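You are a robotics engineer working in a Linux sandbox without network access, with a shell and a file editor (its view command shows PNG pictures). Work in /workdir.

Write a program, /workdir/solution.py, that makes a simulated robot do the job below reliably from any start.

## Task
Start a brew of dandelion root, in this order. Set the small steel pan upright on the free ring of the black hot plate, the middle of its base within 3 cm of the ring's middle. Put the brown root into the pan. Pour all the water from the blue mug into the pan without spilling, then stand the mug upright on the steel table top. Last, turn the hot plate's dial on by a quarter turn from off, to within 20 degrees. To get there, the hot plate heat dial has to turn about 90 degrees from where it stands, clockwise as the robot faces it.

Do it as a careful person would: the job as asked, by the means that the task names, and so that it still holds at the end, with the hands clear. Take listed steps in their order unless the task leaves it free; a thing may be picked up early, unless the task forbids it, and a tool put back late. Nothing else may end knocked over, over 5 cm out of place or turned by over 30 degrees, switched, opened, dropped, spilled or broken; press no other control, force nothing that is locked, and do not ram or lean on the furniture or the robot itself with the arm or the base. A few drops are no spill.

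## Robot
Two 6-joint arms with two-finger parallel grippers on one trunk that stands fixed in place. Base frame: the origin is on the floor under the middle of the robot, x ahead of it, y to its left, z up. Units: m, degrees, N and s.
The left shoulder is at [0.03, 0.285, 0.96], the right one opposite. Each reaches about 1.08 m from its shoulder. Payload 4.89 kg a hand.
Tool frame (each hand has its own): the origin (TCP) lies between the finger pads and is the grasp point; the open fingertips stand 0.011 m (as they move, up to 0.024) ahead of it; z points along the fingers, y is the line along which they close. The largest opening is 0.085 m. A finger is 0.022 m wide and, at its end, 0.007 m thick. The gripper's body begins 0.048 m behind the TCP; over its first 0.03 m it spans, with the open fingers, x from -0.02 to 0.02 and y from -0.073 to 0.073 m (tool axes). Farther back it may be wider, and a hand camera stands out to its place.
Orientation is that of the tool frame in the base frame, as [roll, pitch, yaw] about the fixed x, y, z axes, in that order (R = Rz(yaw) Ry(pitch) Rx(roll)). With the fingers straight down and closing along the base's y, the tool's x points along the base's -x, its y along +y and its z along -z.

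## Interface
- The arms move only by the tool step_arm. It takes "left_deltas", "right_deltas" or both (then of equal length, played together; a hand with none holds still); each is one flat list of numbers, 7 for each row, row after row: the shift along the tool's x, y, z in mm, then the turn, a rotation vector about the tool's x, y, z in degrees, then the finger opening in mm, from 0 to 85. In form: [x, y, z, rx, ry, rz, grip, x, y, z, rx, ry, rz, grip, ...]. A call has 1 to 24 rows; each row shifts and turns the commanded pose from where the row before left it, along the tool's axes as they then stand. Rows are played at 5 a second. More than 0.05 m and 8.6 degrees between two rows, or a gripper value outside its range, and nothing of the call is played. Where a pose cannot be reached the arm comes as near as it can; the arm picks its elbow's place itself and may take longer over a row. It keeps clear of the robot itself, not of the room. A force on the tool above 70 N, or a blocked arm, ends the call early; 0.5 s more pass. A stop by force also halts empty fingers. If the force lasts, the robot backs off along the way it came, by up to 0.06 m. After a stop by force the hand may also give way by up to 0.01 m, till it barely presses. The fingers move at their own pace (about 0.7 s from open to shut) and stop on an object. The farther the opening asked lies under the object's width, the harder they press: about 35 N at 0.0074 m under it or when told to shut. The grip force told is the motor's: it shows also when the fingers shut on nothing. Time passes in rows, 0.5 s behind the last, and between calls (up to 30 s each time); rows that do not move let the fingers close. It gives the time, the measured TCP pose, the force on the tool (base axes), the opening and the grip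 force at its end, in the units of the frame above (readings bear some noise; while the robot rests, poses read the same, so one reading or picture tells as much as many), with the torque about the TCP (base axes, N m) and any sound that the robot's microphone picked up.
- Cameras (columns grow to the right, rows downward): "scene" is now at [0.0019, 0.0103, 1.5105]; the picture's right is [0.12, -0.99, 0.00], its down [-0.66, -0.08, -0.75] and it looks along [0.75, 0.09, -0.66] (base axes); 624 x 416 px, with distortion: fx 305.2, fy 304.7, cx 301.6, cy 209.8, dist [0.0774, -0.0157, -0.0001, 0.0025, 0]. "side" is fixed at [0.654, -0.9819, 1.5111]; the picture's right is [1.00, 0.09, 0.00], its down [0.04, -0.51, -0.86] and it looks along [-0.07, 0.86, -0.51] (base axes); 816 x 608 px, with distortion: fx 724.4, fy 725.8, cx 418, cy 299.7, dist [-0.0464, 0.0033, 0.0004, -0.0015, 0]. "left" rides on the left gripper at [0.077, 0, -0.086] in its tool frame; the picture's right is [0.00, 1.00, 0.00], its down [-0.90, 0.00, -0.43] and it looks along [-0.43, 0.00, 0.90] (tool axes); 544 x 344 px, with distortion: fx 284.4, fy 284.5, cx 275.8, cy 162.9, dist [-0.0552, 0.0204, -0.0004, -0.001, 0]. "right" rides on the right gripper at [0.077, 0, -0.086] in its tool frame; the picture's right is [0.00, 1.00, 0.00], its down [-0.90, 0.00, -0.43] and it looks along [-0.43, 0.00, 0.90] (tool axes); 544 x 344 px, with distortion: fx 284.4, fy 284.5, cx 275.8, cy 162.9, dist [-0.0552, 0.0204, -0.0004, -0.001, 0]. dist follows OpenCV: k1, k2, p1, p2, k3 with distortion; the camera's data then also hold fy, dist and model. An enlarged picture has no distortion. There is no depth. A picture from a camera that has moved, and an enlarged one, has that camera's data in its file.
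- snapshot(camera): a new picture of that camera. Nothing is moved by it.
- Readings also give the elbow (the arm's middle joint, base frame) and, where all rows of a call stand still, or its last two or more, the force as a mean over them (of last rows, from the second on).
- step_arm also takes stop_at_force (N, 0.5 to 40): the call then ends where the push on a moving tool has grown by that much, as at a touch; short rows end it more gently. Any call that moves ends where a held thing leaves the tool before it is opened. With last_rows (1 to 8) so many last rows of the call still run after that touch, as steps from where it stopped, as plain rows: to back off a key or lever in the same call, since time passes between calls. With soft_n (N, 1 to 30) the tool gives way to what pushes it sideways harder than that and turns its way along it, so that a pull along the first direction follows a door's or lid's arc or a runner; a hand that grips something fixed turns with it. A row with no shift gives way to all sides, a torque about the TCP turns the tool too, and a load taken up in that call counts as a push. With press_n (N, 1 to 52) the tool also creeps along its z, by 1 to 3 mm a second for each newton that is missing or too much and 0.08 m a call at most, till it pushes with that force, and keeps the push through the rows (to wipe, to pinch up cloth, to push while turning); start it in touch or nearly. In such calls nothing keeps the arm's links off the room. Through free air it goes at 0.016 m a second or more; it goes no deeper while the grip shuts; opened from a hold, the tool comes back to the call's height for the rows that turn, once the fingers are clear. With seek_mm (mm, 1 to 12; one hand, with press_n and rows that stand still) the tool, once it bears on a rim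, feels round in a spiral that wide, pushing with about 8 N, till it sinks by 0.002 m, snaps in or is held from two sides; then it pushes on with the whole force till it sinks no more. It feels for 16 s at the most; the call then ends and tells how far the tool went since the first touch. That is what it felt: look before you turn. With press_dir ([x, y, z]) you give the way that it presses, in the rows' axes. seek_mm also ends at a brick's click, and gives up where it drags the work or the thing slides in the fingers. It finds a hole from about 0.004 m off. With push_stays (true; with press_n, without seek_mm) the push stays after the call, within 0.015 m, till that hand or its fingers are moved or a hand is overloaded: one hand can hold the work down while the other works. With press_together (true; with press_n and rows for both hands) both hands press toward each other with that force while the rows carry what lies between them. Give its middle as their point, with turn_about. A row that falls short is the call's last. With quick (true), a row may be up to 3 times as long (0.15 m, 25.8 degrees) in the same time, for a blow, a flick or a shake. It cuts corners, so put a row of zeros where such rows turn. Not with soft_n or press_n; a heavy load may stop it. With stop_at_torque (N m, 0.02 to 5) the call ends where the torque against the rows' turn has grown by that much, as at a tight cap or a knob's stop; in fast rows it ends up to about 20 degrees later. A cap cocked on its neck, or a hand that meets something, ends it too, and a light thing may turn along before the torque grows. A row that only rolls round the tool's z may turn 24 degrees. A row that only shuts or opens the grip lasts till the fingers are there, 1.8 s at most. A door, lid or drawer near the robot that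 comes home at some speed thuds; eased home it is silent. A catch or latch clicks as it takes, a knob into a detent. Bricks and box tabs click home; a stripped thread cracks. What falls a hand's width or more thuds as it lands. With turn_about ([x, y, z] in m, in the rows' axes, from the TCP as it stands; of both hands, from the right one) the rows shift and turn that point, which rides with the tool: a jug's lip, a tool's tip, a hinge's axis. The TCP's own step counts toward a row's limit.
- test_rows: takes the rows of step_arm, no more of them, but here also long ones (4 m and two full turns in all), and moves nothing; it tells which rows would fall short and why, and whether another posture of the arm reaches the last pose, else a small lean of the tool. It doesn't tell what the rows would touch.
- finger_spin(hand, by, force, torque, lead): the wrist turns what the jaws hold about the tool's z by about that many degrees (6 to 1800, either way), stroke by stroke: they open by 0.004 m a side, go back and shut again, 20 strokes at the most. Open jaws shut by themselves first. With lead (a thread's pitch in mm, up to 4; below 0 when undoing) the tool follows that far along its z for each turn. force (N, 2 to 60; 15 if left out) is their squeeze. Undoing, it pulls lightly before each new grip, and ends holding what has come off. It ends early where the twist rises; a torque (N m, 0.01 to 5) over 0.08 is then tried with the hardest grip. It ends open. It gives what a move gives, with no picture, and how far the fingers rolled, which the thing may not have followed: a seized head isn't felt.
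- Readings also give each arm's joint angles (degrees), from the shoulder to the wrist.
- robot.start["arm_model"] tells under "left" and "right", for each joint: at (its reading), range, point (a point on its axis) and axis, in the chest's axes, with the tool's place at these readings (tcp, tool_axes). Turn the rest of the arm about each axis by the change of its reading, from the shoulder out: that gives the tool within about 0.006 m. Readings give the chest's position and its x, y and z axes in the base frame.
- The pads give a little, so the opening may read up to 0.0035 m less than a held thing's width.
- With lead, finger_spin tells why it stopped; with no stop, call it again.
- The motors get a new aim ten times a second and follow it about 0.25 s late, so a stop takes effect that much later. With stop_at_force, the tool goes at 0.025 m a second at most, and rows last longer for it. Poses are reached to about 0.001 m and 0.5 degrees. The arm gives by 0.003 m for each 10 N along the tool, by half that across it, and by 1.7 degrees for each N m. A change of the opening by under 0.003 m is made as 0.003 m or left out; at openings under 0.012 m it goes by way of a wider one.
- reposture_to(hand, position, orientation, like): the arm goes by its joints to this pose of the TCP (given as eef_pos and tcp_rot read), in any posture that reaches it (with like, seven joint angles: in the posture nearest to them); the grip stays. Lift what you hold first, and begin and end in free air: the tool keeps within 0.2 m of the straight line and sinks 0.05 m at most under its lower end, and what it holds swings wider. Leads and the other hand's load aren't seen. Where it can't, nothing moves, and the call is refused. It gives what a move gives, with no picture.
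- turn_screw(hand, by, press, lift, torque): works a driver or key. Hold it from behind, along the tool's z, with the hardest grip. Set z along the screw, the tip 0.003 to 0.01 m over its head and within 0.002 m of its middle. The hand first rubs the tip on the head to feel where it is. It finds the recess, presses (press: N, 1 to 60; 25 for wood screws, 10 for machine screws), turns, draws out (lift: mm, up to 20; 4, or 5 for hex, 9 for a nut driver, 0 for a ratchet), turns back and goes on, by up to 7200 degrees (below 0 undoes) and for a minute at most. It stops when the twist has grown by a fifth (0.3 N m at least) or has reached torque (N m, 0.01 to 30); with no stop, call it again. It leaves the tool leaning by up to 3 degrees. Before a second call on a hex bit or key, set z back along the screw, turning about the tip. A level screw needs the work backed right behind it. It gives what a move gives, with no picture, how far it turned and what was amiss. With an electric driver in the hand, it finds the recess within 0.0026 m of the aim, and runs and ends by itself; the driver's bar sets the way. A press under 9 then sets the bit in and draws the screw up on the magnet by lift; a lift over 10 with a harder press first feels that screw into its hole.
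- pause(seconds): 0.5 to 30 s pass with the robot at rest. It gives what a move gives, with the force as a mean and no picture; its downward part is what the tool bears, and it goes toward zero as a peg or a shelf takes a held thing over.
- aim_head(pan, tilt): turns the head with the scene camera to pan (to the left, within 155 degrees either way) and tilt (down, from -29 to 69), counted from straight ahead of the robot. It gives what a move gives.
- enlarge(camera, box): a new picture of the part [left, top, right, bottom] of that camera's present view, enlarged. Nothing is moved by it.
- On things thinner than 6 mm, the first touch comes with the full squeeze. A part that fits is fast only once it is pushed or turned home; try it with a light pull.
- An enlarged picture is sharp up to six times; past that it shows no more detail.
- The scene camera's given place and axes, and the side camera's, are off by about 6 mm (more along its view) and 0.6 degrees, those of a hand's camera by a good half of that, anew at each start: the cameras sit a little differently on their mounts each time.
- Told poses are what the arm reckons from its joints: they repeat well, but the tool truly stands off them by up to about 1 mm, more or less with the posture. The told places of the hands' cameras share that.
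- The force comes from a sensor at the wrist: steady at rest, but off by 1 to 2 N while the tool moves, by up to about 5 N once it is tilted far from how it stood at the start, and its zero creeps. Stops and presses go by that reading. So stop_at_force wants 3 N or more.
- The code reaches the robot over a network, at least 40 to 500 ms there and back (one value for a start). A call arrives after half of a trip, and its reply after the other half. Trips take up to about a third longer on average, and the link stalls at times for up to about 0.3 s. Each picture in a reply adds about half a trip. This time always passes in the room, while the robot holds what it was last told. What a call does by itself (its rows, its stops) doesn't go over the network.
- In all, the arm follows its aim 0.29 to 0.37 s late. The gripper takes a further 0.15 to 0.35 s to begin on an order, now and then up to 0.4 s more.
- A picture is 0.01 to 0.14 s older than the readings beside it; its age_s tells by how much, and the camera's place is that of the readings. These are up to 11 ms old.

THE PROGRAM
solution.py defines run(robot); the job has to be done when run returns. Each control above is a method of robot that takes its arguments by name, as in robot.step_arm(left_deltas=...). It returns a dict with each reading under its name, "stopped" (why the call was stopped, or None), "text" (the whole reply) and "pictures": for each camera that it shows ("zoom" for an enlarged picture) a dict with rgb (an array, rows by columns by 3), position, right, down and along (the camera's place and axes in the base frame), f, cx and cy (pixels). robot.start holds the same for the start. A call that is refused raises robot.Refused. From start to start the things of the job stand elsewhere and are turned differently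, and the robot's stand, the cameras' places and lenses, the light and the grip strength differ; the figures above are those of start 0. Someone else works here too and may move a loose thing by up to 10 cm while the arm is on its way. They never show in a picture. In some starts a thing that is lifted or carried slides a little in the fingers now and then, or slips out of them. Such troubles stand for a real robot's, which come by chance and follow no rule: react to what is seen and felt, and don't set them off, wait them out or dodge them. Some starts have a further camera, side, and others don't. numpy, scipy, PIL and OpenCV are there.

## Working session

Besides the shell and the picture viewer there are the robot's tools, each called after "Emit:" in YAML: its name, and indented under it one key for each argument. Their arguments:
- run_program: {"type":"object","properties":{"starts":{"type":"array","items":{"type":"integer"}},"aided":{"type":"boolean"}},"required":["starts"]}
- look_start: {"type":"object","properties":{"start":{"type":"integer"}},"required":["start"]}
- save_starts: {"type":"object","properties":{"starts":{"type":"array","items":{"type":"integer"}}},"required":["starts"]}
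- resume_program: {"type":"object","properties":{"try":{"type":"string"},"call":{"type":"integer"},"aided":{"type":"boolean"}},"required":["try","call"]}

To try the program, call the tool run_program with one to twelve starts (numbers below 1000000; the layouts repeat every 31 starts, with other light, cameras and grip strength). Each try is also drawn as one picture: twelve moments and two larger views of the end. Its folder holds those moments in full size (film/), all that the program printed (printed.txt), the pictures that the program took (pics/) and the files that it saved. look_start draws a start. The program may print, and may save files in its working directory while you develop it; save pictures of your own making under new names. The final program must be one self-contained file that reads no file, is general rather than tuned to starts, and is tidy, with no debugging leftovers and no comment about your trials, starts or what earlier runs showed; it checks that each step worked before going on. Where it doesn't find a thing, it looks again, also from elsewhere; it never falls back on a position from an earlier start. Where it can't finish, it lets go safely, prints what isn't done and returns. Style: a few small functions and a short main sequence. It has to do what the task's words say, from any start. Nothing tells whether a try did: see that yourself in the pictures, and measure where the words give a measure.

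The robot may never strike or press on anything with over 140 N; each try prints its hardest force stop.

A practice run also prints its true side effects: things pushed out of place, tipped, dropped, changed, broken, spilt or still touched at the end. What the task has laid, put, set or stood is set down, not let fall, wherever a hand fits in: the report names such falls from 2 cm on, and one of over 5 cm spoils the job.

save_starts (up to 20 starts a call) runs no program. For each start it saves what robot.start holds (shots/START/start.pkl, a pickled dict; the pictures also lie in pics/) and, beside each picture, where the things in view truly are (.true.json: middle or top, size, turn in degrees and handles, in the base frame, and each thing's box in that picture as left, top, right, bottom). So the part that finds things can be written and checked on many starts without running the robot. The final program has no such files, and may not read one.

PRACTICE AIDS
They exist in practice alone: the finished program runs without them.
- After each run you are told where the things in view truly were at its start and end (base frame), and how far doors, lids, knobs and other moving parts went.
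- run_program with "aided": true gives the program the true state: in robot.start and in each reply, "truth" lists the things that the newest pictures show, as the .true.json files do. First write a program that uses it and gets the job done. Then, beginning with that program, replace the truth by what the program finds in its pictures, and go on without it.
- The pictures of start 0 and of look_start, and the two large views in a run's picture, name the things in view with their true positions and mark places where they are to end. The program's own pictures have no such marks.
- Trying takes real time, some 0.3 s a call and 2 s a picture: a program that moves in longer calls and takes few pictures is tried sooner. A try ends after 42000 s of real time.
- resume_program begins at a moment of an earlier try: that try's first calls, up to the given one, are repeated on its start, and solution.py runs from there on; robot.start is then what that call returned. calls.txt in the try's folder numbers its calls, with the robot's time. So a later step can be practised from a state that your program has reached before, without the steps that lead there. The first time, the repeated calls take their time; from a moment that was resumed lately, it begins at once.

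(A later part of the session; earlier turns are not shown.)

```bash
cd /workdir && cat dev/p_core.py dev/p_plan.py
```

```text
from collections import namedtuple
from functools import partial
from itertools import product

import cv2
import numpy as np
from scipy.spatial.transform import Rotation

# ---------------------------------------------------------------- poses (4x4 matrices; m, degrees)


def shift(x=0.0, y=0.0, z=0.0):
    pose = np.eye(4)
    pose[:3, 3] = x, y, z
    return pose


def turn(x=0.0, y=0.0, z=0.0):
    pose = np.eye(4)
    pose[:3, :3] = Rotation.from_rotvec([x, y, z], degrees=True).as_matrix()
    return pose


def inv(pose):
    return np.linalg.inv(pose)


def carry(pose, points):
    """Points given in the frame `pose`, in the frame that `pose` is given in."""
    return np.asarray(points, float) @ pose[:3, :3].T + pose[:3, 3]


def bearing(vector):
    return np.degrees(np.arctan2(vector[1], vector[0]))


def aim(azimuth=0.0, lean=0.0):
    """Fingers down, leaning ahead by `lean` toward `azimuth`, the hand camera behind them."""
    return turn(z=azimuth) @ turn(y=180 - lean)


def gap(a, b):
    """Distance and angle between two poses."""
    cosine = (np.trace(a[:3, :3].T @ b[:3, :3]) - 1) / 2
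    return np.linalg.norm(a[:3, 3] - b[:3, 3]), np.degrees(np.arccos(np.clip(cosine, -1, 1)))


def blend(a, b, parts):
    """The poses at these parts of the way from a to b."""
    parts = np.asarray(parts)[:, None]
    axis = Rotation.from_matrix(a[:3, :3].T @ b[:3, :3]).as_rotvec()
    poses = np.tile(np.eye(4), (len(parts), 1, 1))
    poses[:, :3, :3] = a[:3, :3] @ Rotation.from_rotvec(parts * axis).as_matrix()
    poses[:, :3, 3] = a[:3, 3] + parts * (b[:3, 3] - a[:3, 3])
    return poses


def between(path, step=0.04, twist=8.0):
    """The path after its first pose, filled in so that no step is longer than given."""
    filled = []
    for a, b in zip(path, path[1:]):
        count = int(max(1, *np.ceil(np.divide(gap(a, b), (step, twist)))))
        filled.extend(blend(a, b, np.arange(1, count + 1) / count))
    return filled


def placed(poses, points):
    """Like carry, for many poses at once."""
    return np.asarray(points, float) @ poses[:, :3, :3].transpose(0, 2, 1) + poses[:, None, :3, 3]


def poses_at(points, turns=(0, 0, 0)):
    poses = np.tile(np.eye(4), (len(points), 1, 1))
    poses[:, :3, 3], poses[:, :3, :3] = points, Rotation.from_rotvec(turns, degrees=True).as_matrix()
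    return poses


def nudges(x=0, y=0, z=0, roll=0, pitch=0, yaw=0):
    """Every combination of these shifts and turns, as poses."""
    table = np.stack(np.meshgrid(x, y, z, roll, pitch, yaw), -1).reshape(-1, 6).astype(float)
    return poses_at(table[:, :3], table[:, 3:])


def first(entry):
    return entry[0]


# ---------------------------------------------------------------- the workplace and its things

TABLE_Z, PLATE_Z = 0.9, 0.965
FURNITURE = [  # x, y, z spans from the floor under the ring's middle, x toward the wall
    ((-0.291, 0.31), (-1.5, 0.95), (0.0, TABLE_Z)),        # table and counter
    ((-0.188, 0.15), (-0.145, 0.145), (TABLE_Z, 0.93)),    # hot plate, whose front slopes
    ((-0.18, 0.15), (-0.143, 0.143), (0.93, PLATE_Z)),
    ((-0.21, -0.18), (-0.097, -0.063), (0.92, 0.954)),     # its dial
    ((-0.122, 0.195), (0.425, 0.875), (TABLE_Z, 1.175)),   # oven
    ((-0.143, -0.12), (0.45, 0.49), (0.975, 1.11)),        # its dials
    ((-0.172, -0.12), (0.53, 0.855), (1.125, 1.15)),       # its handle
    ((0.24, 0.33), (-0.5, 0.4), (1.05, 1.19)),             # sockets
    ((0.31, 0.6), (-2.0, 2.0), (0.0, 3.0)),                # wall
    ((-0.12, 0.17), (-0.7, -0.38), (TABLE_Z, 1.16))]       # kettle
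TRUNK = [((-0.11, -0.03), (-0.04, 0.04), (0.8, 1.45)), ((-0.11, 0.06), (-0.08, 0.08), (1.42, 1.6)),  # mast, head
         ((-0.12, 0.18), (-0.56, 0.56), (0.0, 0.8)),                                                  # beam
         ((-0.04, 0.16), (0.32, 0.52), (0.8, 1.03)), ((-0.04, 0.16), (-0.52, -0.32), (0.8, 1.03))]   # shoulders
DIAL = shift(-0.186, -0.08, 0.934) @ turn(y=12.7)  # its foot on the panel, x along its axis into the plate

# A vessel's frame lies in the middle of its base, with x toward its handle. Its parts are balls round handle and spout.
Vessel = namedtuple("Vessel", "name middle wall rim height opening parts")
PAN = Vessel("pan", (0.03, 0, 0.07), 0.065, 0.070, 0.070, 32,
             np.r_[np.linspace((0.085, 0, 0.057, 0.015), (0.206, 0, 0.087, 0.015), 6), [(0, -0.07, 0.06, 0.015)]])
MUG = Vessel("mug", (0, 0, 0.08), 0.039, 0.043, 0.080, 44,
             np.array([(0.05, 0, 0.06, 0.011), (0.065, 0, 0.052, 0.011), (0.058, 0, 0.03, 0.011)]))
ROOT = namedtuple("Root", "name middle")("root", (0, 0, 0))  # its frame lies in its middle, with x toward the thick end
ROOT_LINE = np.linspace((-0.06, 0, 0), (0.06, 0, 0), 13)


def block(frame, xs, ys, zs, rounding=0.0):
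    """An obstacle: a box in `frame`, widened all round its z by `rounding`."""
    spans = np.array([xs, ys, zs], float)
    return inv(frame @ shift(*spans.mean(1))), np.ptp(spans, axis=1) / 2, rounding


def ball_blocks(frame, balls):
    return [block(frame, (x, x), (y, y), (z - r, z + r), r) for x, y, z, r in balls]


def vessel_blocks(vessel, pose):
    return [block(pose, (0, 0), (0, 0), (0, vessel.height), vessel.rim)] + ball_blocks(pose, vessel.parts)


def circle(radius, z=0.0, count=8):
    angles = np.arange(count) * 2 * np.pi / count
    return np.c_[radius * np.cos(angles), radius * np.sin(angles), np.full(count, z)]


def vessel_balls(vessel, hold):
    """Balls round a vessel, in the frame of the tool that holds it at `hold`."""
    body = np.r_[circle(vessel.rim - 0.01, 0.01), circle(vessel.rim - 0.01, vessel.height - 0.01)]
    balls = np.r_[np.c_[body, np.full(len(body), 0.012)], vessel.parts]
    return np.c_[carry(inv(hold), balls[:, :3]), balls[:, 3]]


# ---------------------------------------------------------------- reach, room and routes

HEAD, ARM_BASE = np.array([0.0, 0.0, 1.51]), np.array([0.06, 0.42, 0.96])
UPPER_ARM, FOREARM, WRIST_ASIDE, WRIST_LINK, HAND_LENGTH = 0.425, 0.392, 0.134, 0.1, 0.242
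JOINT_RANGE = np.array([[-165, -85, 14, -58, 18, -168], [165, 105, 156, 265, 162, 168]])
FINGER = [(0.017, 0.004, 0.011), (0.033, -0.022, 0.011), (0.045, -0.04, 0.011), (0.055, -0.064, 0.014)]
HAND_BALLS = np.array([(0, side * y, z, r) for y, z, r in FINGER for side in (1, -1)] + [  # x, y, z, radius
    (0, 0, -0.045, 0.021), (0, 0, -0.11, 0.04), (0, 0, -0.15, 0.042), (0, 0, -0.195, 0.046), (0, 0, -0.242, 0.06),
    (0.08, 0, -0.098, 0.024), (-0.043, 0, -0.088, 0.021), (-0.043, 0, -0.112, 0.021)])
NO_LOAD = np.zeros((0, 4))


def mirror(side):
    return np.array([1, 1 if side == "left" else -1, 1])


def posture(side, poses):
    """For tool poses: the joint angles with the elbow up (NaN out of reach), and balls round the links."""
    tool_x, tool_z, tcp = (poses[:, :3, k] * mirror(side) for k in (0, 2, 3))
    wrist = tcp - HAND_LENGTH * tool_z - ARM_BASE
    with np.errstate(invalid="ignore"):
        pan = -np.arctan2(wrist[:, 1], wrist[:, 0]) - np.arcsin(WRIST_ASIDE / np.hypot(*wrist[:, :2].T))
        out, across = np.c_[np.cos(pan), -np.sin(pan), 0 * pan], np.c_[np.sin(pan), np.cos(pan), 0 * pan]
        link = np.cross(tool_z, across)
        link /= np.linalg.norm(link, axis=1, keepdims=True)
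        knuckle = wrist - WRIST_LINK * link
        far, high = np.sum(knuckle * out, 1), knuckle[:, 2]
        bend = np.arccos((far ** 2 + high ** 2 - UPPER_ARM ** 2 - FOREARM ** 2) / (2 * UPPER_ARM * FOREARM))
    lift = np.arctan2(far, high) - np.arctan2(FOREARM * np.sin(bend), UPPER_ARM + FOREARM * np.cos(bend))
    pitch = lift + bend + np.arctan2(link[:, 2], np.sum(link * out, 1))
    swing = np.arccos(np.clip(-np.sum(tool_z * across, 1), -1, 1))
    roll = np.arctan2(np.sum(np.cross(link, tool_x) * tool_z, 1), -np.sum(link * tool_x, 1))
    elbow = UPPER_ARM * (out * np.sin(lift)[:, None] + np.outer(np.cos(lift), [0, 0, 1]))
    outer = knuckle + WRIST_ASIDE * across
    spots = [knuckle, elbow - WRIST_ASIDE * across] + [elbow + k * (outer - elbow) for k in np.linspace(0, 1, 6)]
    links = (np.stack(spots, 1) + ARM_BASE) * mirror(side)
    return np.degrees(np.c_[pan, lift, bend, pitch, swing, roll]), links, [.06, .075, .07, .055, .05, .05, .05, .06]


def arm_blocks(side, pose):
    """An arm at rest, as an obstacle for the other."""
    _, (links,), radii = posture(side, pose[None])
    return ball_blocks(np.eye(4), np.c_[links, np.add(radii, 0.03)][[1, 2, 4, 6]]) + ball_blocks(pose, [(0, 0, -0.12, 0.13)])


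def clearance(centres, radii, blocks):
    """For each set of balls, the least room between any of them and any of the blocks."""
    rooms = []
    for into_block, half, rounding in blocks:
        over = np.abs(carry(into_block, centres)) - half
        aside = np.linalg.norm(np.maximum(over[..., :2], 0), axis=-1) - rounding
        rooms.append(np.hypot(np.maximum(aside, 0), np.maximum(over[..., 2], 0)) - radii)
    return np.min(rooms, axis=(0, 2))


def ease_at(side, poses, blocks, load):
    """How well an arm can take these poses in turn: below 0 not at all, at 1 with room to spare."""
    joints, links, link_radii = posture(side, poses)
    if np.isnan(joints).any() or np.abs(np.diff(joints, axis=0, prepend=joints[:1])).max() > 45:
        return np.full(len(poses), -9.0)
    spare = np.minimum(joints - JOINT_RANGE[0], JOINT_RANGE[1] - joints).min(1)
    balls = np.r_[HAND_BALLS, load]
    centres = np.einsum("nij,kj->nki", poses[:, :3, :3], balls[:, :3]) + poses[:, None, :3, 3]
    room = clearance(np.concatenate([centres, links], 1), np.r_[balls[:, 3], link_radii], blocks)
    return np.minimum(np.minimum(spare / 20, room / 0.03), 1.0)


def ease(side, path, blocks, load=NO_LOAD):
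    return ease_at(side, np.array(path[:1] + between(path)), blocks, load).min()


def lifted(pose, by):
    return shift(z=by) @ pose


def ways(side, start, goal, loaded):
    """Paths to choose from: straight, higher, drawn in toward the arm, and untwisting the wrist half way."""
    def outward(pose):
        return bearing(pose[:3, 3] - ARM_BASE * mirror(side))

    def via(pose, height, draw):
        return shift(*carry(turn(z=outward(pose)), (-draw, 0, height - pose[2, 3]))) @ pose

    if not loaded:
        yield [start, goal]
    for rise, draw_start, draw_goal in product((0, 0.04, 0.09, 0.16, 0.26), *[(0, 0.07, 0.16, -0.07)] * 2):
        height = max(start[2, 3], goal[2, 3]) + rise
        a, b = via(start, height, draw_start), via(goal, height, draw_goal)
        yield [start, a, b, goal]
        for end in (a, b) if loaded else (a, aim(0, 20)):
            middle = shift(*(a + b)[:3, 3] / 2)
            middle[:3, :3] = turn(z=outward(middle) + 90 - bearing(end[:3, 1]))[:3, :3] @ end[:3, :3]
            yield [start, a, middle, b, goal]


def route(side, start, goal, blocks, load=NO_LOAD):
    """The best way from start to goal, as (ease, path). Close to its ends it may be as tight as they are."""
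    def length(path):
        return sum(np.dot(gap(a, b), (1, 0.002)) for a, b in zip(path, path[1:]))

    def score(path):
        poses = np.array(path[:1] + between(path, step=0.02))
        eases = ease_at(side, poses, blocks, load)
        gone = np.r_[0, np.cumsum(np.linalg.norm(np.diff(poses[:, :3, 3], axis=0), axis=1))]
        hoped = np.minimum(np.minimum(eases[0] + 8 * gone, eases[-1] + 8 * (gone[-1] - gone)), 1.0)
        least = np.minimum(hoped - 0.15, 0.0)
        return ((eases - least) / (hoped - least)).min() if eases.min() > -1 else -9.0

    best = (-10.0, None)
    for path in sorted(ways(side, start, goal, len(load)), key=length):
        best = max(best, (score(path), path), key=first)
        if best[0] > 0.85:
            break
    return best


# ---------------------------------------------------------------- plans

HANG = 6.5      # a vessel that is pinched by its rim hangs this far off the line of the fingers
HOVER = 0.06    # the hand comes down on a thing from this far above its grasp
CARRY = 0.08    # a vessel is brought this far above its place, so that it stays clear even if it slides in the fingers
ROOT_SLOPE = 33  # the root is longer than the pan is wide, so it goes in aslant
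CAMERA = shift(0.077, 0, -0.086) @ turn(y=-25.4)  # on the tool, z along its view

Plan = namedtuple("Plan", "score grasp hold path")


def pinches(side, vessel, pose, blocks, leans):
    """The rim pinches within reach, as (ease, grasp, hold): the tool in the vessel's frame, standing and hanging."""
    found, blocks = [], blocks + ball_blocks(pose, vessel.parts)
    open_fingers = np.array([(0, sign * (vessel.opening / 2000 + y), z, 0.011)
                             for y, z in ((0.001, 0.004), (0.016, -0.022)) for sign in (1, -1)])
    for azimuth, wall, lean in product(range(0, 360, 12), (1, -1), leans):
        spot = turn(z=azimuth) @ shift(0.00008 * lean, wall * vessel.wall, vessel.height - 0.022 + 0.00022 * abs(lean))
        tool = aim(0, lean) @ shift(z=-0.005)
        grasp, hold = spot @ tool, spot @ turn(x=-wall * HANG) @ tool
        score = ease(side, [pose @ grasp, lifted(pose @ hold, 0.03), lifted(pose @ grasp, HOVER)], blocks, open_fingers)
        if score > 0:
            found.append((score * (1 - abs(lean) / 250 - 0.1 * (lean < 0)), grasp, hold))
    return found


def with_route(side, options, start_of, blocks, load_of):
    """Of the best few plans, the one that is best when the way to its path's beginning is counted too."""
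    best = None
    for plan in sorted(options, key=first, reverse=True)[:20]:
        if plan.score <= 0 or best and best.score >= 0.7 * plan.score:
            break
        score = plan.score * min(1.0, route(side, start_of(plan), plan.path[0], blocks, load_of(plan))[0] / 0.6)
        if score > (best.score if best else 0):
            best = plan._replace(score=score)
    return best


def dial_pose(dial, angle, out=0.016, up=0.0):
    """The hand over the dial with its fingers on the round body, swung clockwise by `angle`."""
    return dial @ turn(x=angle) @ shift(-out, 0, up) @ aim(0, 15) @ shift(z=-0.014)


def plan_carry(side, vessel, pose, places, blocks):
    """Pinch a vessel and stand it at one of these places, turning it no more than need be."""
    options, leans = [], (10, 22, 33, 42, 50) + (() if vessel is MUG else (-33, -45))  # the mug's side has to show
    for (score, grasp, hold), place in product(pinches(side, vessel, pose, blocks, leans), places):
        path = [lifted(place @ hold, CARRY), place @ hold]
        score = min(score, ease(side, path, blocks))
        twist = abs(grasp[1, 3]) / vessel.wall  # the handle's weight would turn the vessel in the fingers
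        options.append(Plan(score * (1 - gap(pose, place)[1] / 900 - twist / 6), grasp, hold, path))
    return with_route(side, options, lambda plan: lifted(pose @ plan.hold, 0.03), blocks,
                      lambda plan: vessel_balls(vessel, plan.hold))


def ring_places(plate):
    """The pan on the ring with its handle out of the way of the later steps."""
    return [plate @ shift(z=PLATE_Z) @ turn(z=a) for a in (-120, -90, -60, 45, 70, 95)]


def table_places(plate):
    """The mug on the stretch of table that the pan has left free."""
    return [plate @ shift(-0.17, 0.28, TABLE_Z) @ turn(z=a) for a in range(0, 360, 20)]


def root_pose(pan, azimuth, aside):
    """The root aslant in the pan, its x toward the lower end."""
    return pan @ turn(z=azimuth) @ shift(-0.002 - 12 * aside ** 2, aside, 0.047) @ turn(y=ROOT_SLOPE)


def plan_root(side, root, pan, blocks):
    """Grasp the root across its thicker half and lay it along the far side of the pan, thick or thin end first."""
    wall = [block(pan @ shift(*spot), (0, 0), (0, 0), (0, PAN.height), 0.006) for spot in circle(0.068, count=24)]
    grasps = []
    for along, facing, lean, tilt in product((0.015, 0.025, 0.035), (0, 180), (-20, -10, 0, 10, 20), (0, 8, -8, 15, -15)):
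        tips = 0.0015 + 0.011 * abs(np.sin(np.radians(lean))) + 0.014 * abs(np.sin(np.radians(tilt)))
        grasp = shift(along, 0, tips - 0.007) @ turn(x=tilt) @ aim(facing, lean) @ shift(z=-0.024)
        score = ease(side, [root @ grasp, root @ grasp @ shift(z=-HOVER)], blocks + vessel_blocks(PAN, pan))
        if score > 0:
            liking = min(score, 0.3) - abs(tilt) / 120 - abs(lean) / 200
            grasps += [(liking - flip / 1200, grasp, turn(z=flip) @ turn(x=-tilt) @ grasp) for flip in (0, 180)]
    outward = carry(turn(z=bearing(pan[:3, 3] - ARM_BASE * mirror(side)) + 10 * mirror(side)[1]), (1, 0, 0))
    lies = [root_pose(pan, *lie) for lie in product(range(0, 360, 20), (0.022, -0.022, 0.012, -0.012))]
    options = []
    for (liking, grasp, hold), lie in product(sorted(grasps, key=first)[::-1], lies):
        beyond = (lie[:3, 1] @ outward) * (lie[:3, 1] @ (lie - pan)[:3, 3])  # the water will fall on the near side
        path = [lifted(lie @ hold, 0.085), lie @ hold]
        room = ease(side, path, blocks + wall + ball_blocks(pan, PAN.parts[:-1])) if beyond >= 0 else 0
        if room > 0:
            twist = gap(root @ grasp, path[1])[1]
            options.append(Plan(0.3 + liking + min(room, 0.3) + 25 * beyond - twist / 1500, grasp, hold, path))
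        if len(options) > 120:
            break
    return with_route(side, options, lambda plan: lifted(root @ plan.grasp, 0.03), blocks + vessel_blocks(PAN, pan),
                      lambda plan: root_balls(plan.hold))


def root_opening(grasp):
    """Some 4 mm under the width of the tapered root at this grasp: enough to hold it, and too little to break it."""
    along, tilt = (grasp @ shift(z=0.024))[0, 3], abs(grasp[2, 1])
    return 5.1 + 95 * along - 3.8 * tilt


def root_balls(hold):
    return np.c_[carry(inv(hold), ROOT_LINE[::3]), np.full(5, 0.008)]


def pour_pose(tilt):
    """The mug in the pan's frame, x toward its lip, which is held low and well back, so that a surge stays in the pan."""
    slope = np.radians(np.clip(tilt, 1, 90))
    rise = 0.018 + np.cos(slope) * min(MUG.height, (PAN.rim - LIP_BACK) / np.sin(slope))  # for its side to clear the rim
    return shift(-LIP_BACK, 0, PAN.height + rise) @ turn(y=tilt) @ shift(-MUG.rim, 0, -MUG.height)


LIP_BACK = 0.019
STROKE = 24  # the water runs in the last so many poses of a pour: in one brisk go, as a slow stream dribbles
POUR = np.array([lifted(pour_pose(0), 0.03), *map(pour_pose, [0, 15, *np.linspace(30, 115, STROKE + 1)])])


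def beside_root(frame, root):
    """The frame of a pour, shifted sideways to keep the stream off the root, which would splash it out; with a score."""
    body = carry(inv(frame) @ root, ROOT_LINE)[:, :2]

    def score(y):
        stream = np.linspace((-0.01, y), (0.045, y), 8)
        room = np.linalg.norm(stream[:, None] - body, axis=2).min()
        return np.interp(room, (0.008, 0.035), (0.45, 1)) - abs(y)

    y = max((0, -0.012, 0.012, -0.023, 0.023), key=score)
    return score(y), frame @ shift(y=y)


def pours(side, hold, pan, root, blocks):
    """The paths that tip a mug, held so, over a part of its rim that is far from the fingers, as (score, path)."""
    found, across = [], bearing(-hold[:2, 1] * (hold[:2, 1] @ hold[:2, 3]))
    frames = [beside_root(pan @ turn(z=azimuth), pan @ root) for azimuth in range(0, 360, 10)]
    for aside, (liking, frame) in product((25, -25, 40, -40, 55, -55), frames):
        path = frame @ POUR @ turn(z=aside - across) @ hold
        score = ease_at(side, path, blocks, NO_LOAD).min()
        if score > 0:
            found.append((score * liking * (1 - abs(aside) / 200), list(path)))
    return found


def best_pours(found, hold, start, most_turn):
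    """Of these, the best few that keep the handle out of the stream and turn the hand little from where it starts."""
    def liking(path):
        handle_rise = (path[-1] @ inv(hold))[2, 0]
        return np.interp(handle_rise, (-0.6, -0.35), (0, 1)) * (1 - gap(start, path[0])[1] / most_turn)

    return sorted([(score * liking(path), path) for score, path in found], key=first, reverse=True)[:6]


def plan_pour(side, mug, pan, root, blocks):
    """Pinch the mug so that it can be brought over the pan and tipped."""
    around, known, options = blocks + vessel_blocks(PAN, pan), {}, []
    for score, grasp, hold in pinches(side, MUG, mug, around, (28, 38, 48)):
        kind = tuple(hold[2].round(3))  # the same all round the rim
        if kind not in known:
            known[kind] = pours(side, hold, pan, root, around)
        options += [Plan(min(score, pour_score), grasp, hold, path)
                    for pour_score, path in best_pours(known[kind], hold, mug @ hold, 900)]
    return with_route(side, options, lambda plan: lifted(mug @ plan.hold, 0.03), around,
                      lambda plan: vessel_balls(MUG, plan.hold))


def plan_stand(side, start, hold, places, blocks):
    """The place where the hand best stands the mug that it holds."""
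    def liking(place):
        return ease(side, [place @ hold, lifted(place @ hold, CARRY)], blocks) - gap(start, place @ hold)[1] / 600

    return max(places, key=liking)


def parked(side, aside=0):
    sign = mirror(side)[1]
    return turn(z=-sign * abs(aside) / 2) @ shift(0.3, sign * 0.7, 1.32) @ aim(sign * 30)


def viewpoints(side, start, spot, distance, blocks, facing):
    """The poses from which the hand camera has a free view of a spot; first those near, and looking along `facing`."""
    sight = np.c_[carry(CAMERA, np.linspace((0, 0, 0.1), (0, 0, distance - 0.1), 4)), np.full(4, 0.015)]
    options = []
    for azimuth, slant in product(range(0, 360, 15), (-25, -10, 10, 25, 35, 45, 55, 65)):
        camera = shift(*spot) @ aim(azimuth, slant) @ shift(z=-distance)
        pose, askew = camera @ inv(CAMERA), np.degrees(np.arccos(np.clip(camera[:3, 2] @ facing, -1, 1)))
        score = ease(side, [pose], blocks, sight)
        if score > 0.4 and askew < 56:
            options.append((score - askew / 90 - (25 - min(slant, 25)) / 200 - gap(start, pose)[1] / 600, pose))
    return [pose for _, pose in sorted(options, key=first, reverse=True)]
```

```bash
cd /workdir && cat dev/p_job.py dev/p_debug.py
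```

```text
# ---------------------------------------------------------------- the robot at the table


class Trouble(Exception):
    """A step can't go on as planned."""


def require(condition, otherwise):
    if not condition:
        raise Trouble(otherwise)


class Hand:
    def __init__(self, robot, side):
        self.robot, self.side, self.grip, self.trail = robot, side, 85.0, []
        self.read(robot.start)

    def read(self, reply):
        self.pose = shift(*reply[self.side + "_eef_pos"])
        self.pose[:3, :3] = Rotation.from_euler("xyz", reply[self.side + "_tcp_rot"], degrees=True).as_matrix()
        self.width, self.pressure = reply[self.side + "_grip_width"], reply[self.side + "_finger_force"]
        return reply["stopped"]

    def play(self, poses, **options):
        """Play these poses as rows; returns why that ended early, if it did."""
        for start in range(0, len(poses), 24):
            chunk, rows = poses[start:start + 24], []
            for a, b in zip([self.pose] + chunk, chunk):
                step = inv(a) @ b
                rows += [*step[:3, 3] * 1000, *Rotation.from_matrix(step[:3, :3]).as_rotvec(degrees=True), self.grip]
            stopped = self.read(self.robot.step_arm(**{self.side + "_deltas": list(map(float, rows))}, **options))
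            self.trail += chunk[:1 + int(np.argmin([np.dot(gap(self.pose, pose), (1, 0.002)) for pose in chunk]))]
            if stopped or np.greater(gap(self.pose, chunk[-1]), (0.01, 4)).any():
                return stopped or "it fell short"
        return None

    def move(self, *path, grip=None, step=0.04, twist=7.0):
        self.grip = self.grip if grip is None else grip
        stopped = self.play(between([self.pose, *path], step, twist))
        require(not stopped, f"the arm was stopped: {stopped}")

    def feel(self, goal, force):
        """Go slowly toward the goal; True if that ends at a touch."""
        return bool(self.play(between([self.pose, goal], step=0.005), stop_at_force=force))

    def squeeze(self, grip, **options):
        self.grip = grip
        self.play([self.pose], **options)

    def view(self, box=None):
        if box:
            return View(self.robot.enlarge(camera=self.side, box=box)["pictures"]["zoom"])
        return View(self.robot.snapshot(camera=self.side)["pictures"][self.side], self.width)


class Bench:
    """The working hand, what it holds, and where things were last seen."""

    def __init__(self, robot):
        self.robot, self.hands = robot, {side: Hand(robot, side) for side in ("left", "right")}
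        self.hand = self.idle = self.plate = self.held = self.hold = self.root_in_pan = None
        self.places, self.doubted = {}, {}

    def blocks(self, but=None):
        blocks = [block(np.eye(4), *spans) for spans in TRUNK] + [block(self.plate, *spans) for spans in FURNITURE]
        for vessel in (PAN, MUG):
            if vessel.name in self.places and vessel is not but:
                blocks += vessel_blocks(vessel, self.places[vessel.name])
        return blocks + arm_blocks(self.idle.side, self.idle.pose)

    def go(self, goal, load=NO_LOAD, **manner):
        score, path = route(self.hand.side, self.hand.pose, goal, self.blocks(but=self.held), load)
        require(score > 0, "there is no free way for the arm")
        self.hand.move(*path[1:], **manner)

    def views(self, spot, distance, facing=(0, 0, -1), count=2, box=None):
        """Views of a spot by the hand camera, each from another side."""
        poses = viewpoints(self.hand.side, self.hand.pose, spot, distance, self.blocks(), facing)
        while poses and count:
            score, path = route(self.hand.side, self.hand.pose, poses[0], self.blocks())
            poses = [pose for pose in poses if gap(pose, path[-1])[1] > (35 if score > 0.5 else 1)]
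            if score > 0.5:
                count -= 1
                self.hand.move(*path[1:], grip=85)
                yield self.hand.view(box)

    def sweep(self):
        """Views of the surroundings: by the head, and by the hands where their arms are in its way."""
        for hand in self.hands.values():
            hand.move(parked(hand.side))
        for aside in (0, -35, 35):
            self.robot.aim_head(pan=self.robot.start["head pan, tilt"][0] + aside, tilt=38)
            yield View(self.robot.enlarge(camera="scene", box=[132, 90, 492, 330])["pictures"]["zoom"])
            for hand in self.hands.values():
                hand.move(parked(hand.side, aside))
                yield hand.view()

    def find_plate(self):
        for view in self.sweep():
            self.plate = find_plate(view)
            if self.plate is not None:
                self.hand, self.idle = list(self.hands.values())[::1 if self.plate[1, 3] > 0 else -1]
                self.idle.move(parked(self.idle.side))
                for near in self.views(carry(self.plate, (-0.03, 0, PLATE_Z)), 0.42):
                    plate = find_plate(near)
                    if plate is not None:
                        self.plate = plate
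                        return
                self.go(parked(self.hand.side))
        raise Trouble("I can't find the hot plate")

    def guesses(self, thing):
        """Where a thing may be: where it was last seen, then what shows in wide views of the table."""
        if thing.name in self.places:
            yield self.places[thing.name]
        for x, y in ((-0.12, 0.25), (-0.15, 0.0), (-0.15, 0.5)):
            for view in self.views(carry(self.plate, (x, y, TABLE_Z)), 0.52):
                for other in (PAN, MUG, ROOT):
                    pose = find(view, other, self.plate) if other is thing or other.name not in self.places else None
                    if pose is not None:
                        self.places[other.name] = pose
                        if other is thing:
                            yield pose

    def locate(self, thing):
        for guess in self.guesses(thing):
            for view in self.views(carry(guess, thing.middle), 0.3):
                pose = find(view, thing, self.plate, guess)
                if pose is not None:
                    self.places[thing.name] = pose
                    return pose
        raise Trouble(f"I can't find the {thing.name}")

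    def doubt(self, thing):
        """Have a thing looked for anew, unless that has been done already and it was found at the same place."""
        earlier, self.doubted[thing.name] = self.doubted.get(thing.name, np.eye(4)), self.places[thing.name]
        require(gap(earlier, self.places[thing.name])[0] < 0.01, f"the {thing.name} seems to have been moved")

    def confirm(self, thing):
        """See that a thing is still where it was, and tell its place, made more exact across the fingers."""
        place, across = self.places[thing.name], self.hand.pose[:3, 1] * (1, 1, 0)
        seen = refit(self.hand.view(), thing, place)
        if seen is not None:
            return shift(*across * (across @ (seen - place)[:3, 3])) @ place
        self.doubt(thing)
        return place

    def glance(self, vessel):
        """See by the head, unless the arm hides it, that a vessel hasn't been moved while the hand looked elsewhere."""
        place = self.places[vessel.name]
        x, y, z = place[:3, 3] - HEAD
        self.robot.aim_head(pan=bearing((x, y)), tilt=bearing((np.hypot(x, y), -z)))
        seen = find(View(self.robot.enlarge(camera="scene", box=[222, 140, 402, 260])["pictures"]["zoom"]), vessel, self.plate)
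        NOTE('glance', None if seen is None else gap(seen, place))
        if seen is not None and gap(seen, place)[0] > 0.04:
            self.doubt(vessel)

    def pinch(self, vessel, plan):
        hand = self.hand
        self.go(lifted(self.places[vessel.name] @ plan.grasp, HOVER), grip=vessel.opening)
        place = self.confirm(vessel)
        grasp = place @ plan.grasp
        hand.move(lifted(grasp, HOVER - 0.01))
        require(not hand.feel(grasp, 3.5), f"the hand met something on its way down to the {vessel.name}")
        hand.squeeze(0)
        require(hand.width > 0.002, f"the fingers missed the {vessel.name}")
        self.held, self.hold, hand.trail = vessel, plan.hold, [grasp]
        hand.move(lifted(grasp, 0.01), lifted(place @ plan.hold, 0.03), step=0.008, twist=2)

    def check_mug(self):
        """See how the mug lies in the fingers by now; returns its tilt."""
        tool = self.hand.pose
        seen = find_held_mug(self.hand.view(), tool @ inv(self.hold), tool)
        require(seen is not None, "I can't see the mug in the fingers")
        NOTE('mug tilt', np.degrees(np.arccos(seen[2, 2])), 'slid %.3f %.0f' % gap(self.hold, inv(seen) @ tool), self.hand.width)
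        self.hold = inv(seen) @ tool
        return np.degrees(np.arccos(seen[2, 2]))

    def carry(self, goal):
        self.go(goal, vessel_balls(self.held, self.hold), step=0.02, twist=4)

    def stand(self, place):
        """Carry the held vessel over this place, lower it till it bears there, and let go."""
        hand, vessel = self.hand, self.held
        self.carry(lifted(place @ self.hold, CARRY))
        if vessel is MUG:
            self.check_mug()
            hand.move(lifted(place @ self.hold, 0.03), step=0.015, twist=3)
        require(hand.feel(lifted(place @ self.hold, -0.015), 4.5), f"the {vessel.name} didn't come to stand")
        NOTE('stood at', (hand.pose - place @ self.hold)[:3, 3].round(4), hand.width)
        hand.squeeze(vessel.opening)
        self.held, self.places[vessel.name] = None, place
        hand.move(lifted(hand.pose, HOVER), step=0.015)

    def move_vessel(self, vessel, places):
        plan = plan_carry(self.hand.side, vessel, self.places[vessel.name], places, self.blocks(but=vessel))
        require(plan, f"the {vessel.name} is out of reach")
        self.pinch(vessel, plan)
        self.stand(plan.path[-1] @ inv(plan.hold))
        return self.locate(vessel)

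    def let_go(self):
        """Put back what the hand still holds, the way it came, and lift the hand clear."""
        hand = self.hand
        if self.held and hand.width > 0.002:
            back = hand.trail[::-1]
            hand.play(between([hand.pose] + [pose for pose in back if gap(pose, back[-1])[0] > 0.028], 0.02, 4))
            hand.feel(lifted(back[-1], -0.01), 4.5)
        self.held = None
        hand.squeeze(max(hand.grip, 32))
        hand.play(between([hand.pose, lifted(hand.pose, HOVER)], 0.015))


# ---------------------------------------------------------------- the job


def set_pan(bench):
    def off_ring(pan):
        return gap(pan, bench.plate @ shift(z=PLATE_Z))[0]

    require(next(bench.guesses(MUG), None) is not None, "I can't find the mug, which the arm has to keep clear of")
    if off_ring(bench.locate(PAN)) > 0.017:
        require(off_ring(bench.move_vessel(PAN, ring_places(bench.plate))) < 0.017, "the pan stands off the ring")


def root_is_in_pan(bench, looks):
    for view in bench.views(carry(bench.places["pan"], PAN.middle), 0.3, count=looks):
        pan = refit(view, PAN, bench.places["pan"])
        root = None if pan is None else find_root_in_pan(view, pan)
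        if root is not None:
            bench.places["pan"], bench.root_in_pan = pan, inv(pan) @ root
            return True
    return False


def take_root(bench, grasp):
    hand = bench.hand
    opening = root_opening(grasp)
    bench.go(bench.places["root"] @ grasp @ shift(z=-HOVER), grip=26)
    grasp = bench.confirm(ROOT) @ grasp
    hand.move(grasp @ shift(z=-0.045))
    require(not hand.feel(lifted(grasp, 0.008), 3.5), "the hand met something on its way down to the root")
    hand.feel(lifted(grasp, -0.008), 3)
    NOTE('root touch', (hand.pose - grasp)[2, 3], 'tilt', np.degrees(np.arcsin(grasp[2, 1])))
    hand.move(lifted(hand.pose, 0.001))
    hand.squeeze(opening)
    NOTE('root grip', hand.width, hand.pressure, opening)
    require(hand.pressure > 4, "the fingers missed the root")
    bench.held, hand.trail = ROOT, [hand.pose]
    hand.move(lifted(grasp, 0.03), step=0.01)


def add_root(bench):
    set_pan(bench)
    if root_is_in_pan(bench, 1):
        return
    hand = bench.hand
    plan = plan_root(hand.side, bench.locate(ROOT), bench.places["pan"], bench.blocks(but=PAN))
    require(plan, "the root is out of reach")
    take_root(bench, plan.grasp)
    above, laid = plan.path
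    bench.go(above, root_balls(plan.hold), step=0.03)
    bench.confirm(PAN)
    hand.move(lifted(laid, 0.03), step=0.015)
    hand.feel(lifted(laid, -0.02), 3)
    NOTE('laid', (hand.pose - laid)[:3, 3].round(4), hand.width, hand.pressure)
    hand.squeeze(22)
    bench.held = None
    hand.move(above, step=0.015)
    require(root_is_in_pan(bench, 3), "I can't see the root in the pan")


def take_mug(bench):
    """Bring the mug upright over the pan; where it stands too awkwardly for pouring, stand it elsewhere first."""
    def planned(mug):
        return plan_pour(bench.hand.side, mug, bench.places["pan"], bench.root_in_pan, bench.blocks(but=MUG))

    plan = planned(bench.locate(MUG))
    if not plan or plan.score < 0.3:
        plan = planned(bench.move_vessel(MUG, table_places(bench.plate)))
    require(plan, "the mug is out of reach")
    NOTE('pour plan', plan.score)
    bench.pinch(MUG, plan)
    bench.carry(plan.path[0])
    bench.glance(PAN)


def pour_water(bench):
    hand = bench.hand
    set_pan(bench)
    take_mug(bench)
    bench.check_mug()
    hold = bench.hold
    found = pours(hand.side, hold, bench.places["pan"], bench.root_in_pan, bench.blocks(but=MUG))
    found = best_pours(found, hold, hand.pose, 200)
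    require(found and found[0][0] > 0.1, "the mug has slid too far in the fingers")
    path = found[0][1]
    NOTE('pour', found[0][0], gap(hand.pose, path[0]))
    bench.carry(path[0])
    way_back = list(hand.trail)
    hand.move(*path[1:-STROKE], step=0.015, twist=3)
    hand.move(*path[-STROKE:])
    bench.robot.pause(seconds=2.5)
    tilt = bench.check_mug()
    if tilt < 100:
        hand.move(path[-1] @ inv(hold) @ bench.hold, step=0.008, twist=3)
        bench.robot.pause(seconds=2.5)
        tilt = bench.check_mug()
    hand.move(*[pose @ inv(hold) @ bench.hold for pose in path[-2::-1]], step=0.02)
    hand.trail = way_back
    require(tilt >= 100, "the mug didn't tip far enough")


def stand_mug(bench):
    if bench.held:
        hand = bench.hand
        bench.stand(plan_stand(hand.side, hand.pose, bench.hold, table_places(bench.plate), bench.blocks(but=MUG)))
    if bench.locate(MUG)[2, 3] > TABLE_Z + 0.01:
        bench.move_vessel(MUG, table_places(bench.plate))


def read_dial(bench):
    """The dial's frame, and how far it has been turned on."""
    expected = bench.plate @ DIAL
    for view in bench.views(carry(expected, (-0.015, 0, 0)), 0.22, expected[:3, 0], 3, [166, 93, 386, 233]):
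        dial = find_dial(view, bench.plate)
        if dial is not None:
            moved = inv(expected) @ dial
            NOTE('dial', moved[:3, 3].round(4), np.degrees(np.arctan2(moved[2, 1], moved[1, 1])))
            return expected @ shift(*moved[:3, 3] * 0.6), np.degrees(np.arctan2(moved[2, 1], moved[1, 1]))
    raise Trouble("I can't see the dial")


def twist_dial(bench, dial, by):
    """Grip the dial and turn it in three strokes, letting the hand settle on its middle before each."""
    hand, angles = bench.hand, np.linspace(-by / 2, by / 2, 19)
    bench.go(dial_pose(dial, angles[0], 0.03, 0.06), grip=48)
    try:
        require(not hand.feel(dial_pose(dial, angles[0], 0.026), 3.5), "the hand met something on its way to the dial")
        require(hand.feel(dial_pose(dial, angles[0], 0.0), 3), "the fingers didn't reach the dial's foot")
        dial = dial @ shift(0.012 + carry(inv(dial), (hand.pose @ shift(z=0.014))[:3, 3])[0])
        hand.move(dial_pose(dial, angles[0]))
        for start in (0, 6, 12):
            hand.squeeze(0, soft_n=3)
            require(hand.width > 0.028, "the fingers missed the dial")
            NOTE('centred', (inv(dial_pose(dial, angles[start])) @ hand.pose)[:3, 3].round(4), gap(dial_pose(dial, angles[start]), hand.pose)[1], hand.width)
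            dial = shift(*(hand.pose - dial_pose(dial, angles[start]))[:3, 3]) @ dial
            hand.move(*[dial_pose(dial, angle) for angle in angles[start + 1:start + 7]])
    finally:
        hand.squeeze(48)
        hand.play(between([hand.pose, hand.pose @ shift(z=-HOVER)], 0.015))


def turn_dial(bench):
    dial, angle = read_dial(bench)
    if abs(angle - 90) > 13:
        twist_dial(bench, dial, 90 if abs(angle) < 13 else 90 - angle)
        require(abs(read_dial(bench)[1] - 90) <= 13, "the dial doesn't stand at a quarter turn")


STEPS = [("set the pan on the ring", set_pan), ("put the root into the pan", add_root), ("pour the water", pour_water),
         ("stand the mug on the table", stand_mug), ("turn the dial", turn_dial)]


def attempt(step, bench, tries=5):
    for left in reversed(range(tries)):
        try:
            return step(bench)
        except (Trouble, bench.robot.Refused) as trouble:
            print(f"{trouble}." + (" I'll try again." if left else ""))
            bench.let_go()
    raise Trouble("that went wrong too often")


def run(robot):
    bench, todo = Bench(robot), list(STEPS)
    try:
        bench.find_plate()
        while todo:
            attempt(todo[0][1], bench)
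            todo.pop(0)
        bench.go(parked(bench.hand.side))
    except (Trouble, robot.Refused) as trouble:
        print(f"Stopping, as {trouble}.")
    print("Not done: " + "; ".join(name for name, _ in todo) + "." if todo else "The brew is started.")


import pickle, sys
def heading(p): return bearing(p[:3,0])
def NOTE(*a):
    f=sys._getframe(1); w=[]
    while f and f.f_code.co_name not in ('attempt','run'): w.append(f.f_code.co_name); f=f.f_back
    print('  .',*[round(float(x),4 if abs(x)<0.05 else 2) if isinstance(x,(float,np.floating)) else x for x in a],'@','<'.join([n for n in w if n not in('best_above','find','refit','find_vessel','find_root')][:3]))
_locate=Bench.locate
def _loc(self,thing):
    P=_locate(self,thing); t=next((t for t in self.robot.truth if t['name']=={'pan':'milk pan','mug':'enamel mug','root':'dandelion root'}[thing.name]),None)
    l=inv(self.plate)@P; e=''
    if t:
        dx,dy={'pan':(-0.075,0.003),'mug':(-0.016,0),'root':(0,0)}[thing.name]; d=inv(shift(*t['centre'][:2])@turn(z=t['yaw'])@shift(dx,dy))@P
        e='err %.0f %.0f %.0f'%(d[0,3]*1000,d[1,3]*1000,heading(d))
    print('  = %s %.3f %.3f %.3f %.0f'%(thing.name,*l[:3,3],heading(l)),e); return P
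Bench.locate=_loc
class _Spy:
    def __init__(self, robot):
        self.robot, self.start, self.Refused, self.n, self.log, self.last, self.clock = robot, robot.start, robot.Refused, 0, [], {}, 0
        self.widths = {}; self.note(robot.start, 'start')
    def note(self, reply, where):
        self.truth = reply.get('truth', [])
        for t in reply.get('truth', []):
            if t['name'] in ('milk pan', 'enamel mug', 'dandelion root'):
                key = (*np.round(t['centre'], 3).tolist(), round(t.get('yaw', 0)), round(t.get('tilt', 0)))
                old = self.last.get(t['name'])
                if old and (np.abs(np.subtract(key, old)) > (.002, .002, .002, 2, 2)).any():
                    print('      truth', t['name'], key, 'at', where)
                self.last[t['name']] = key
    def __getattr__(self, name):
        def call(**kw):
            reply = getattr(self.robot, name)(**kw); self.n += 1
            f = sys._getframe(1); where = []
            while f and f.f_code.co_name not in ('attempt', 'run'):
                where.append(f.f_code.co_name); f = f.f_back
            where = '<'.join(where)
            self.note(reply, where)
            if reply.get('stopped') and 'as much as was asked' not in reply['stopped']:
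                print('   STOP', self.n, where, reply['stopped'])
            heard = [l for l in reply['text'].split('\n') if l.startswith('heard')]
            if heard: print('   ', self.n, where, heard)
            for cam, p in (reply.get('pictures') or {}).items():
                if 'truth' in reply: p['truth'] = reply['truth']
                if name in ('snapshot', 'enlarge'):
                    self.log.append(dict(p, rgb=cv2.imencode('.png', p['rgb'])[1].tobytes(), where=where, call=self.n, cam=cam, width=self.widths.get(kw['camera'])))
            self.widths.update({c: reply[c + '_grip_width'] for c in ('left', 'right') if c + '_grip_width' in reply})
            self.clock = reply.get('clock', self.clock)
            return reply
        return call
_run = run
def run(robot):
    spy, out = _Spy(robot), sys.stdout
    sys.stdout = open('debug.txt', 'w')
    try:
        _run(spy)
    finally:
        print('calls', spy.n, 'clock', spy.clock)
        sys.stdout.close(); sys.stdout = out
        print(''.join(l for l in open('debug.txt') if 'again' in l or 'Stopping' in l or 'Not done' in l or 'STOP' in l)[:900], end='')
        pickle.dump(spy.log, open('log.pkl', 'wb'))
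```

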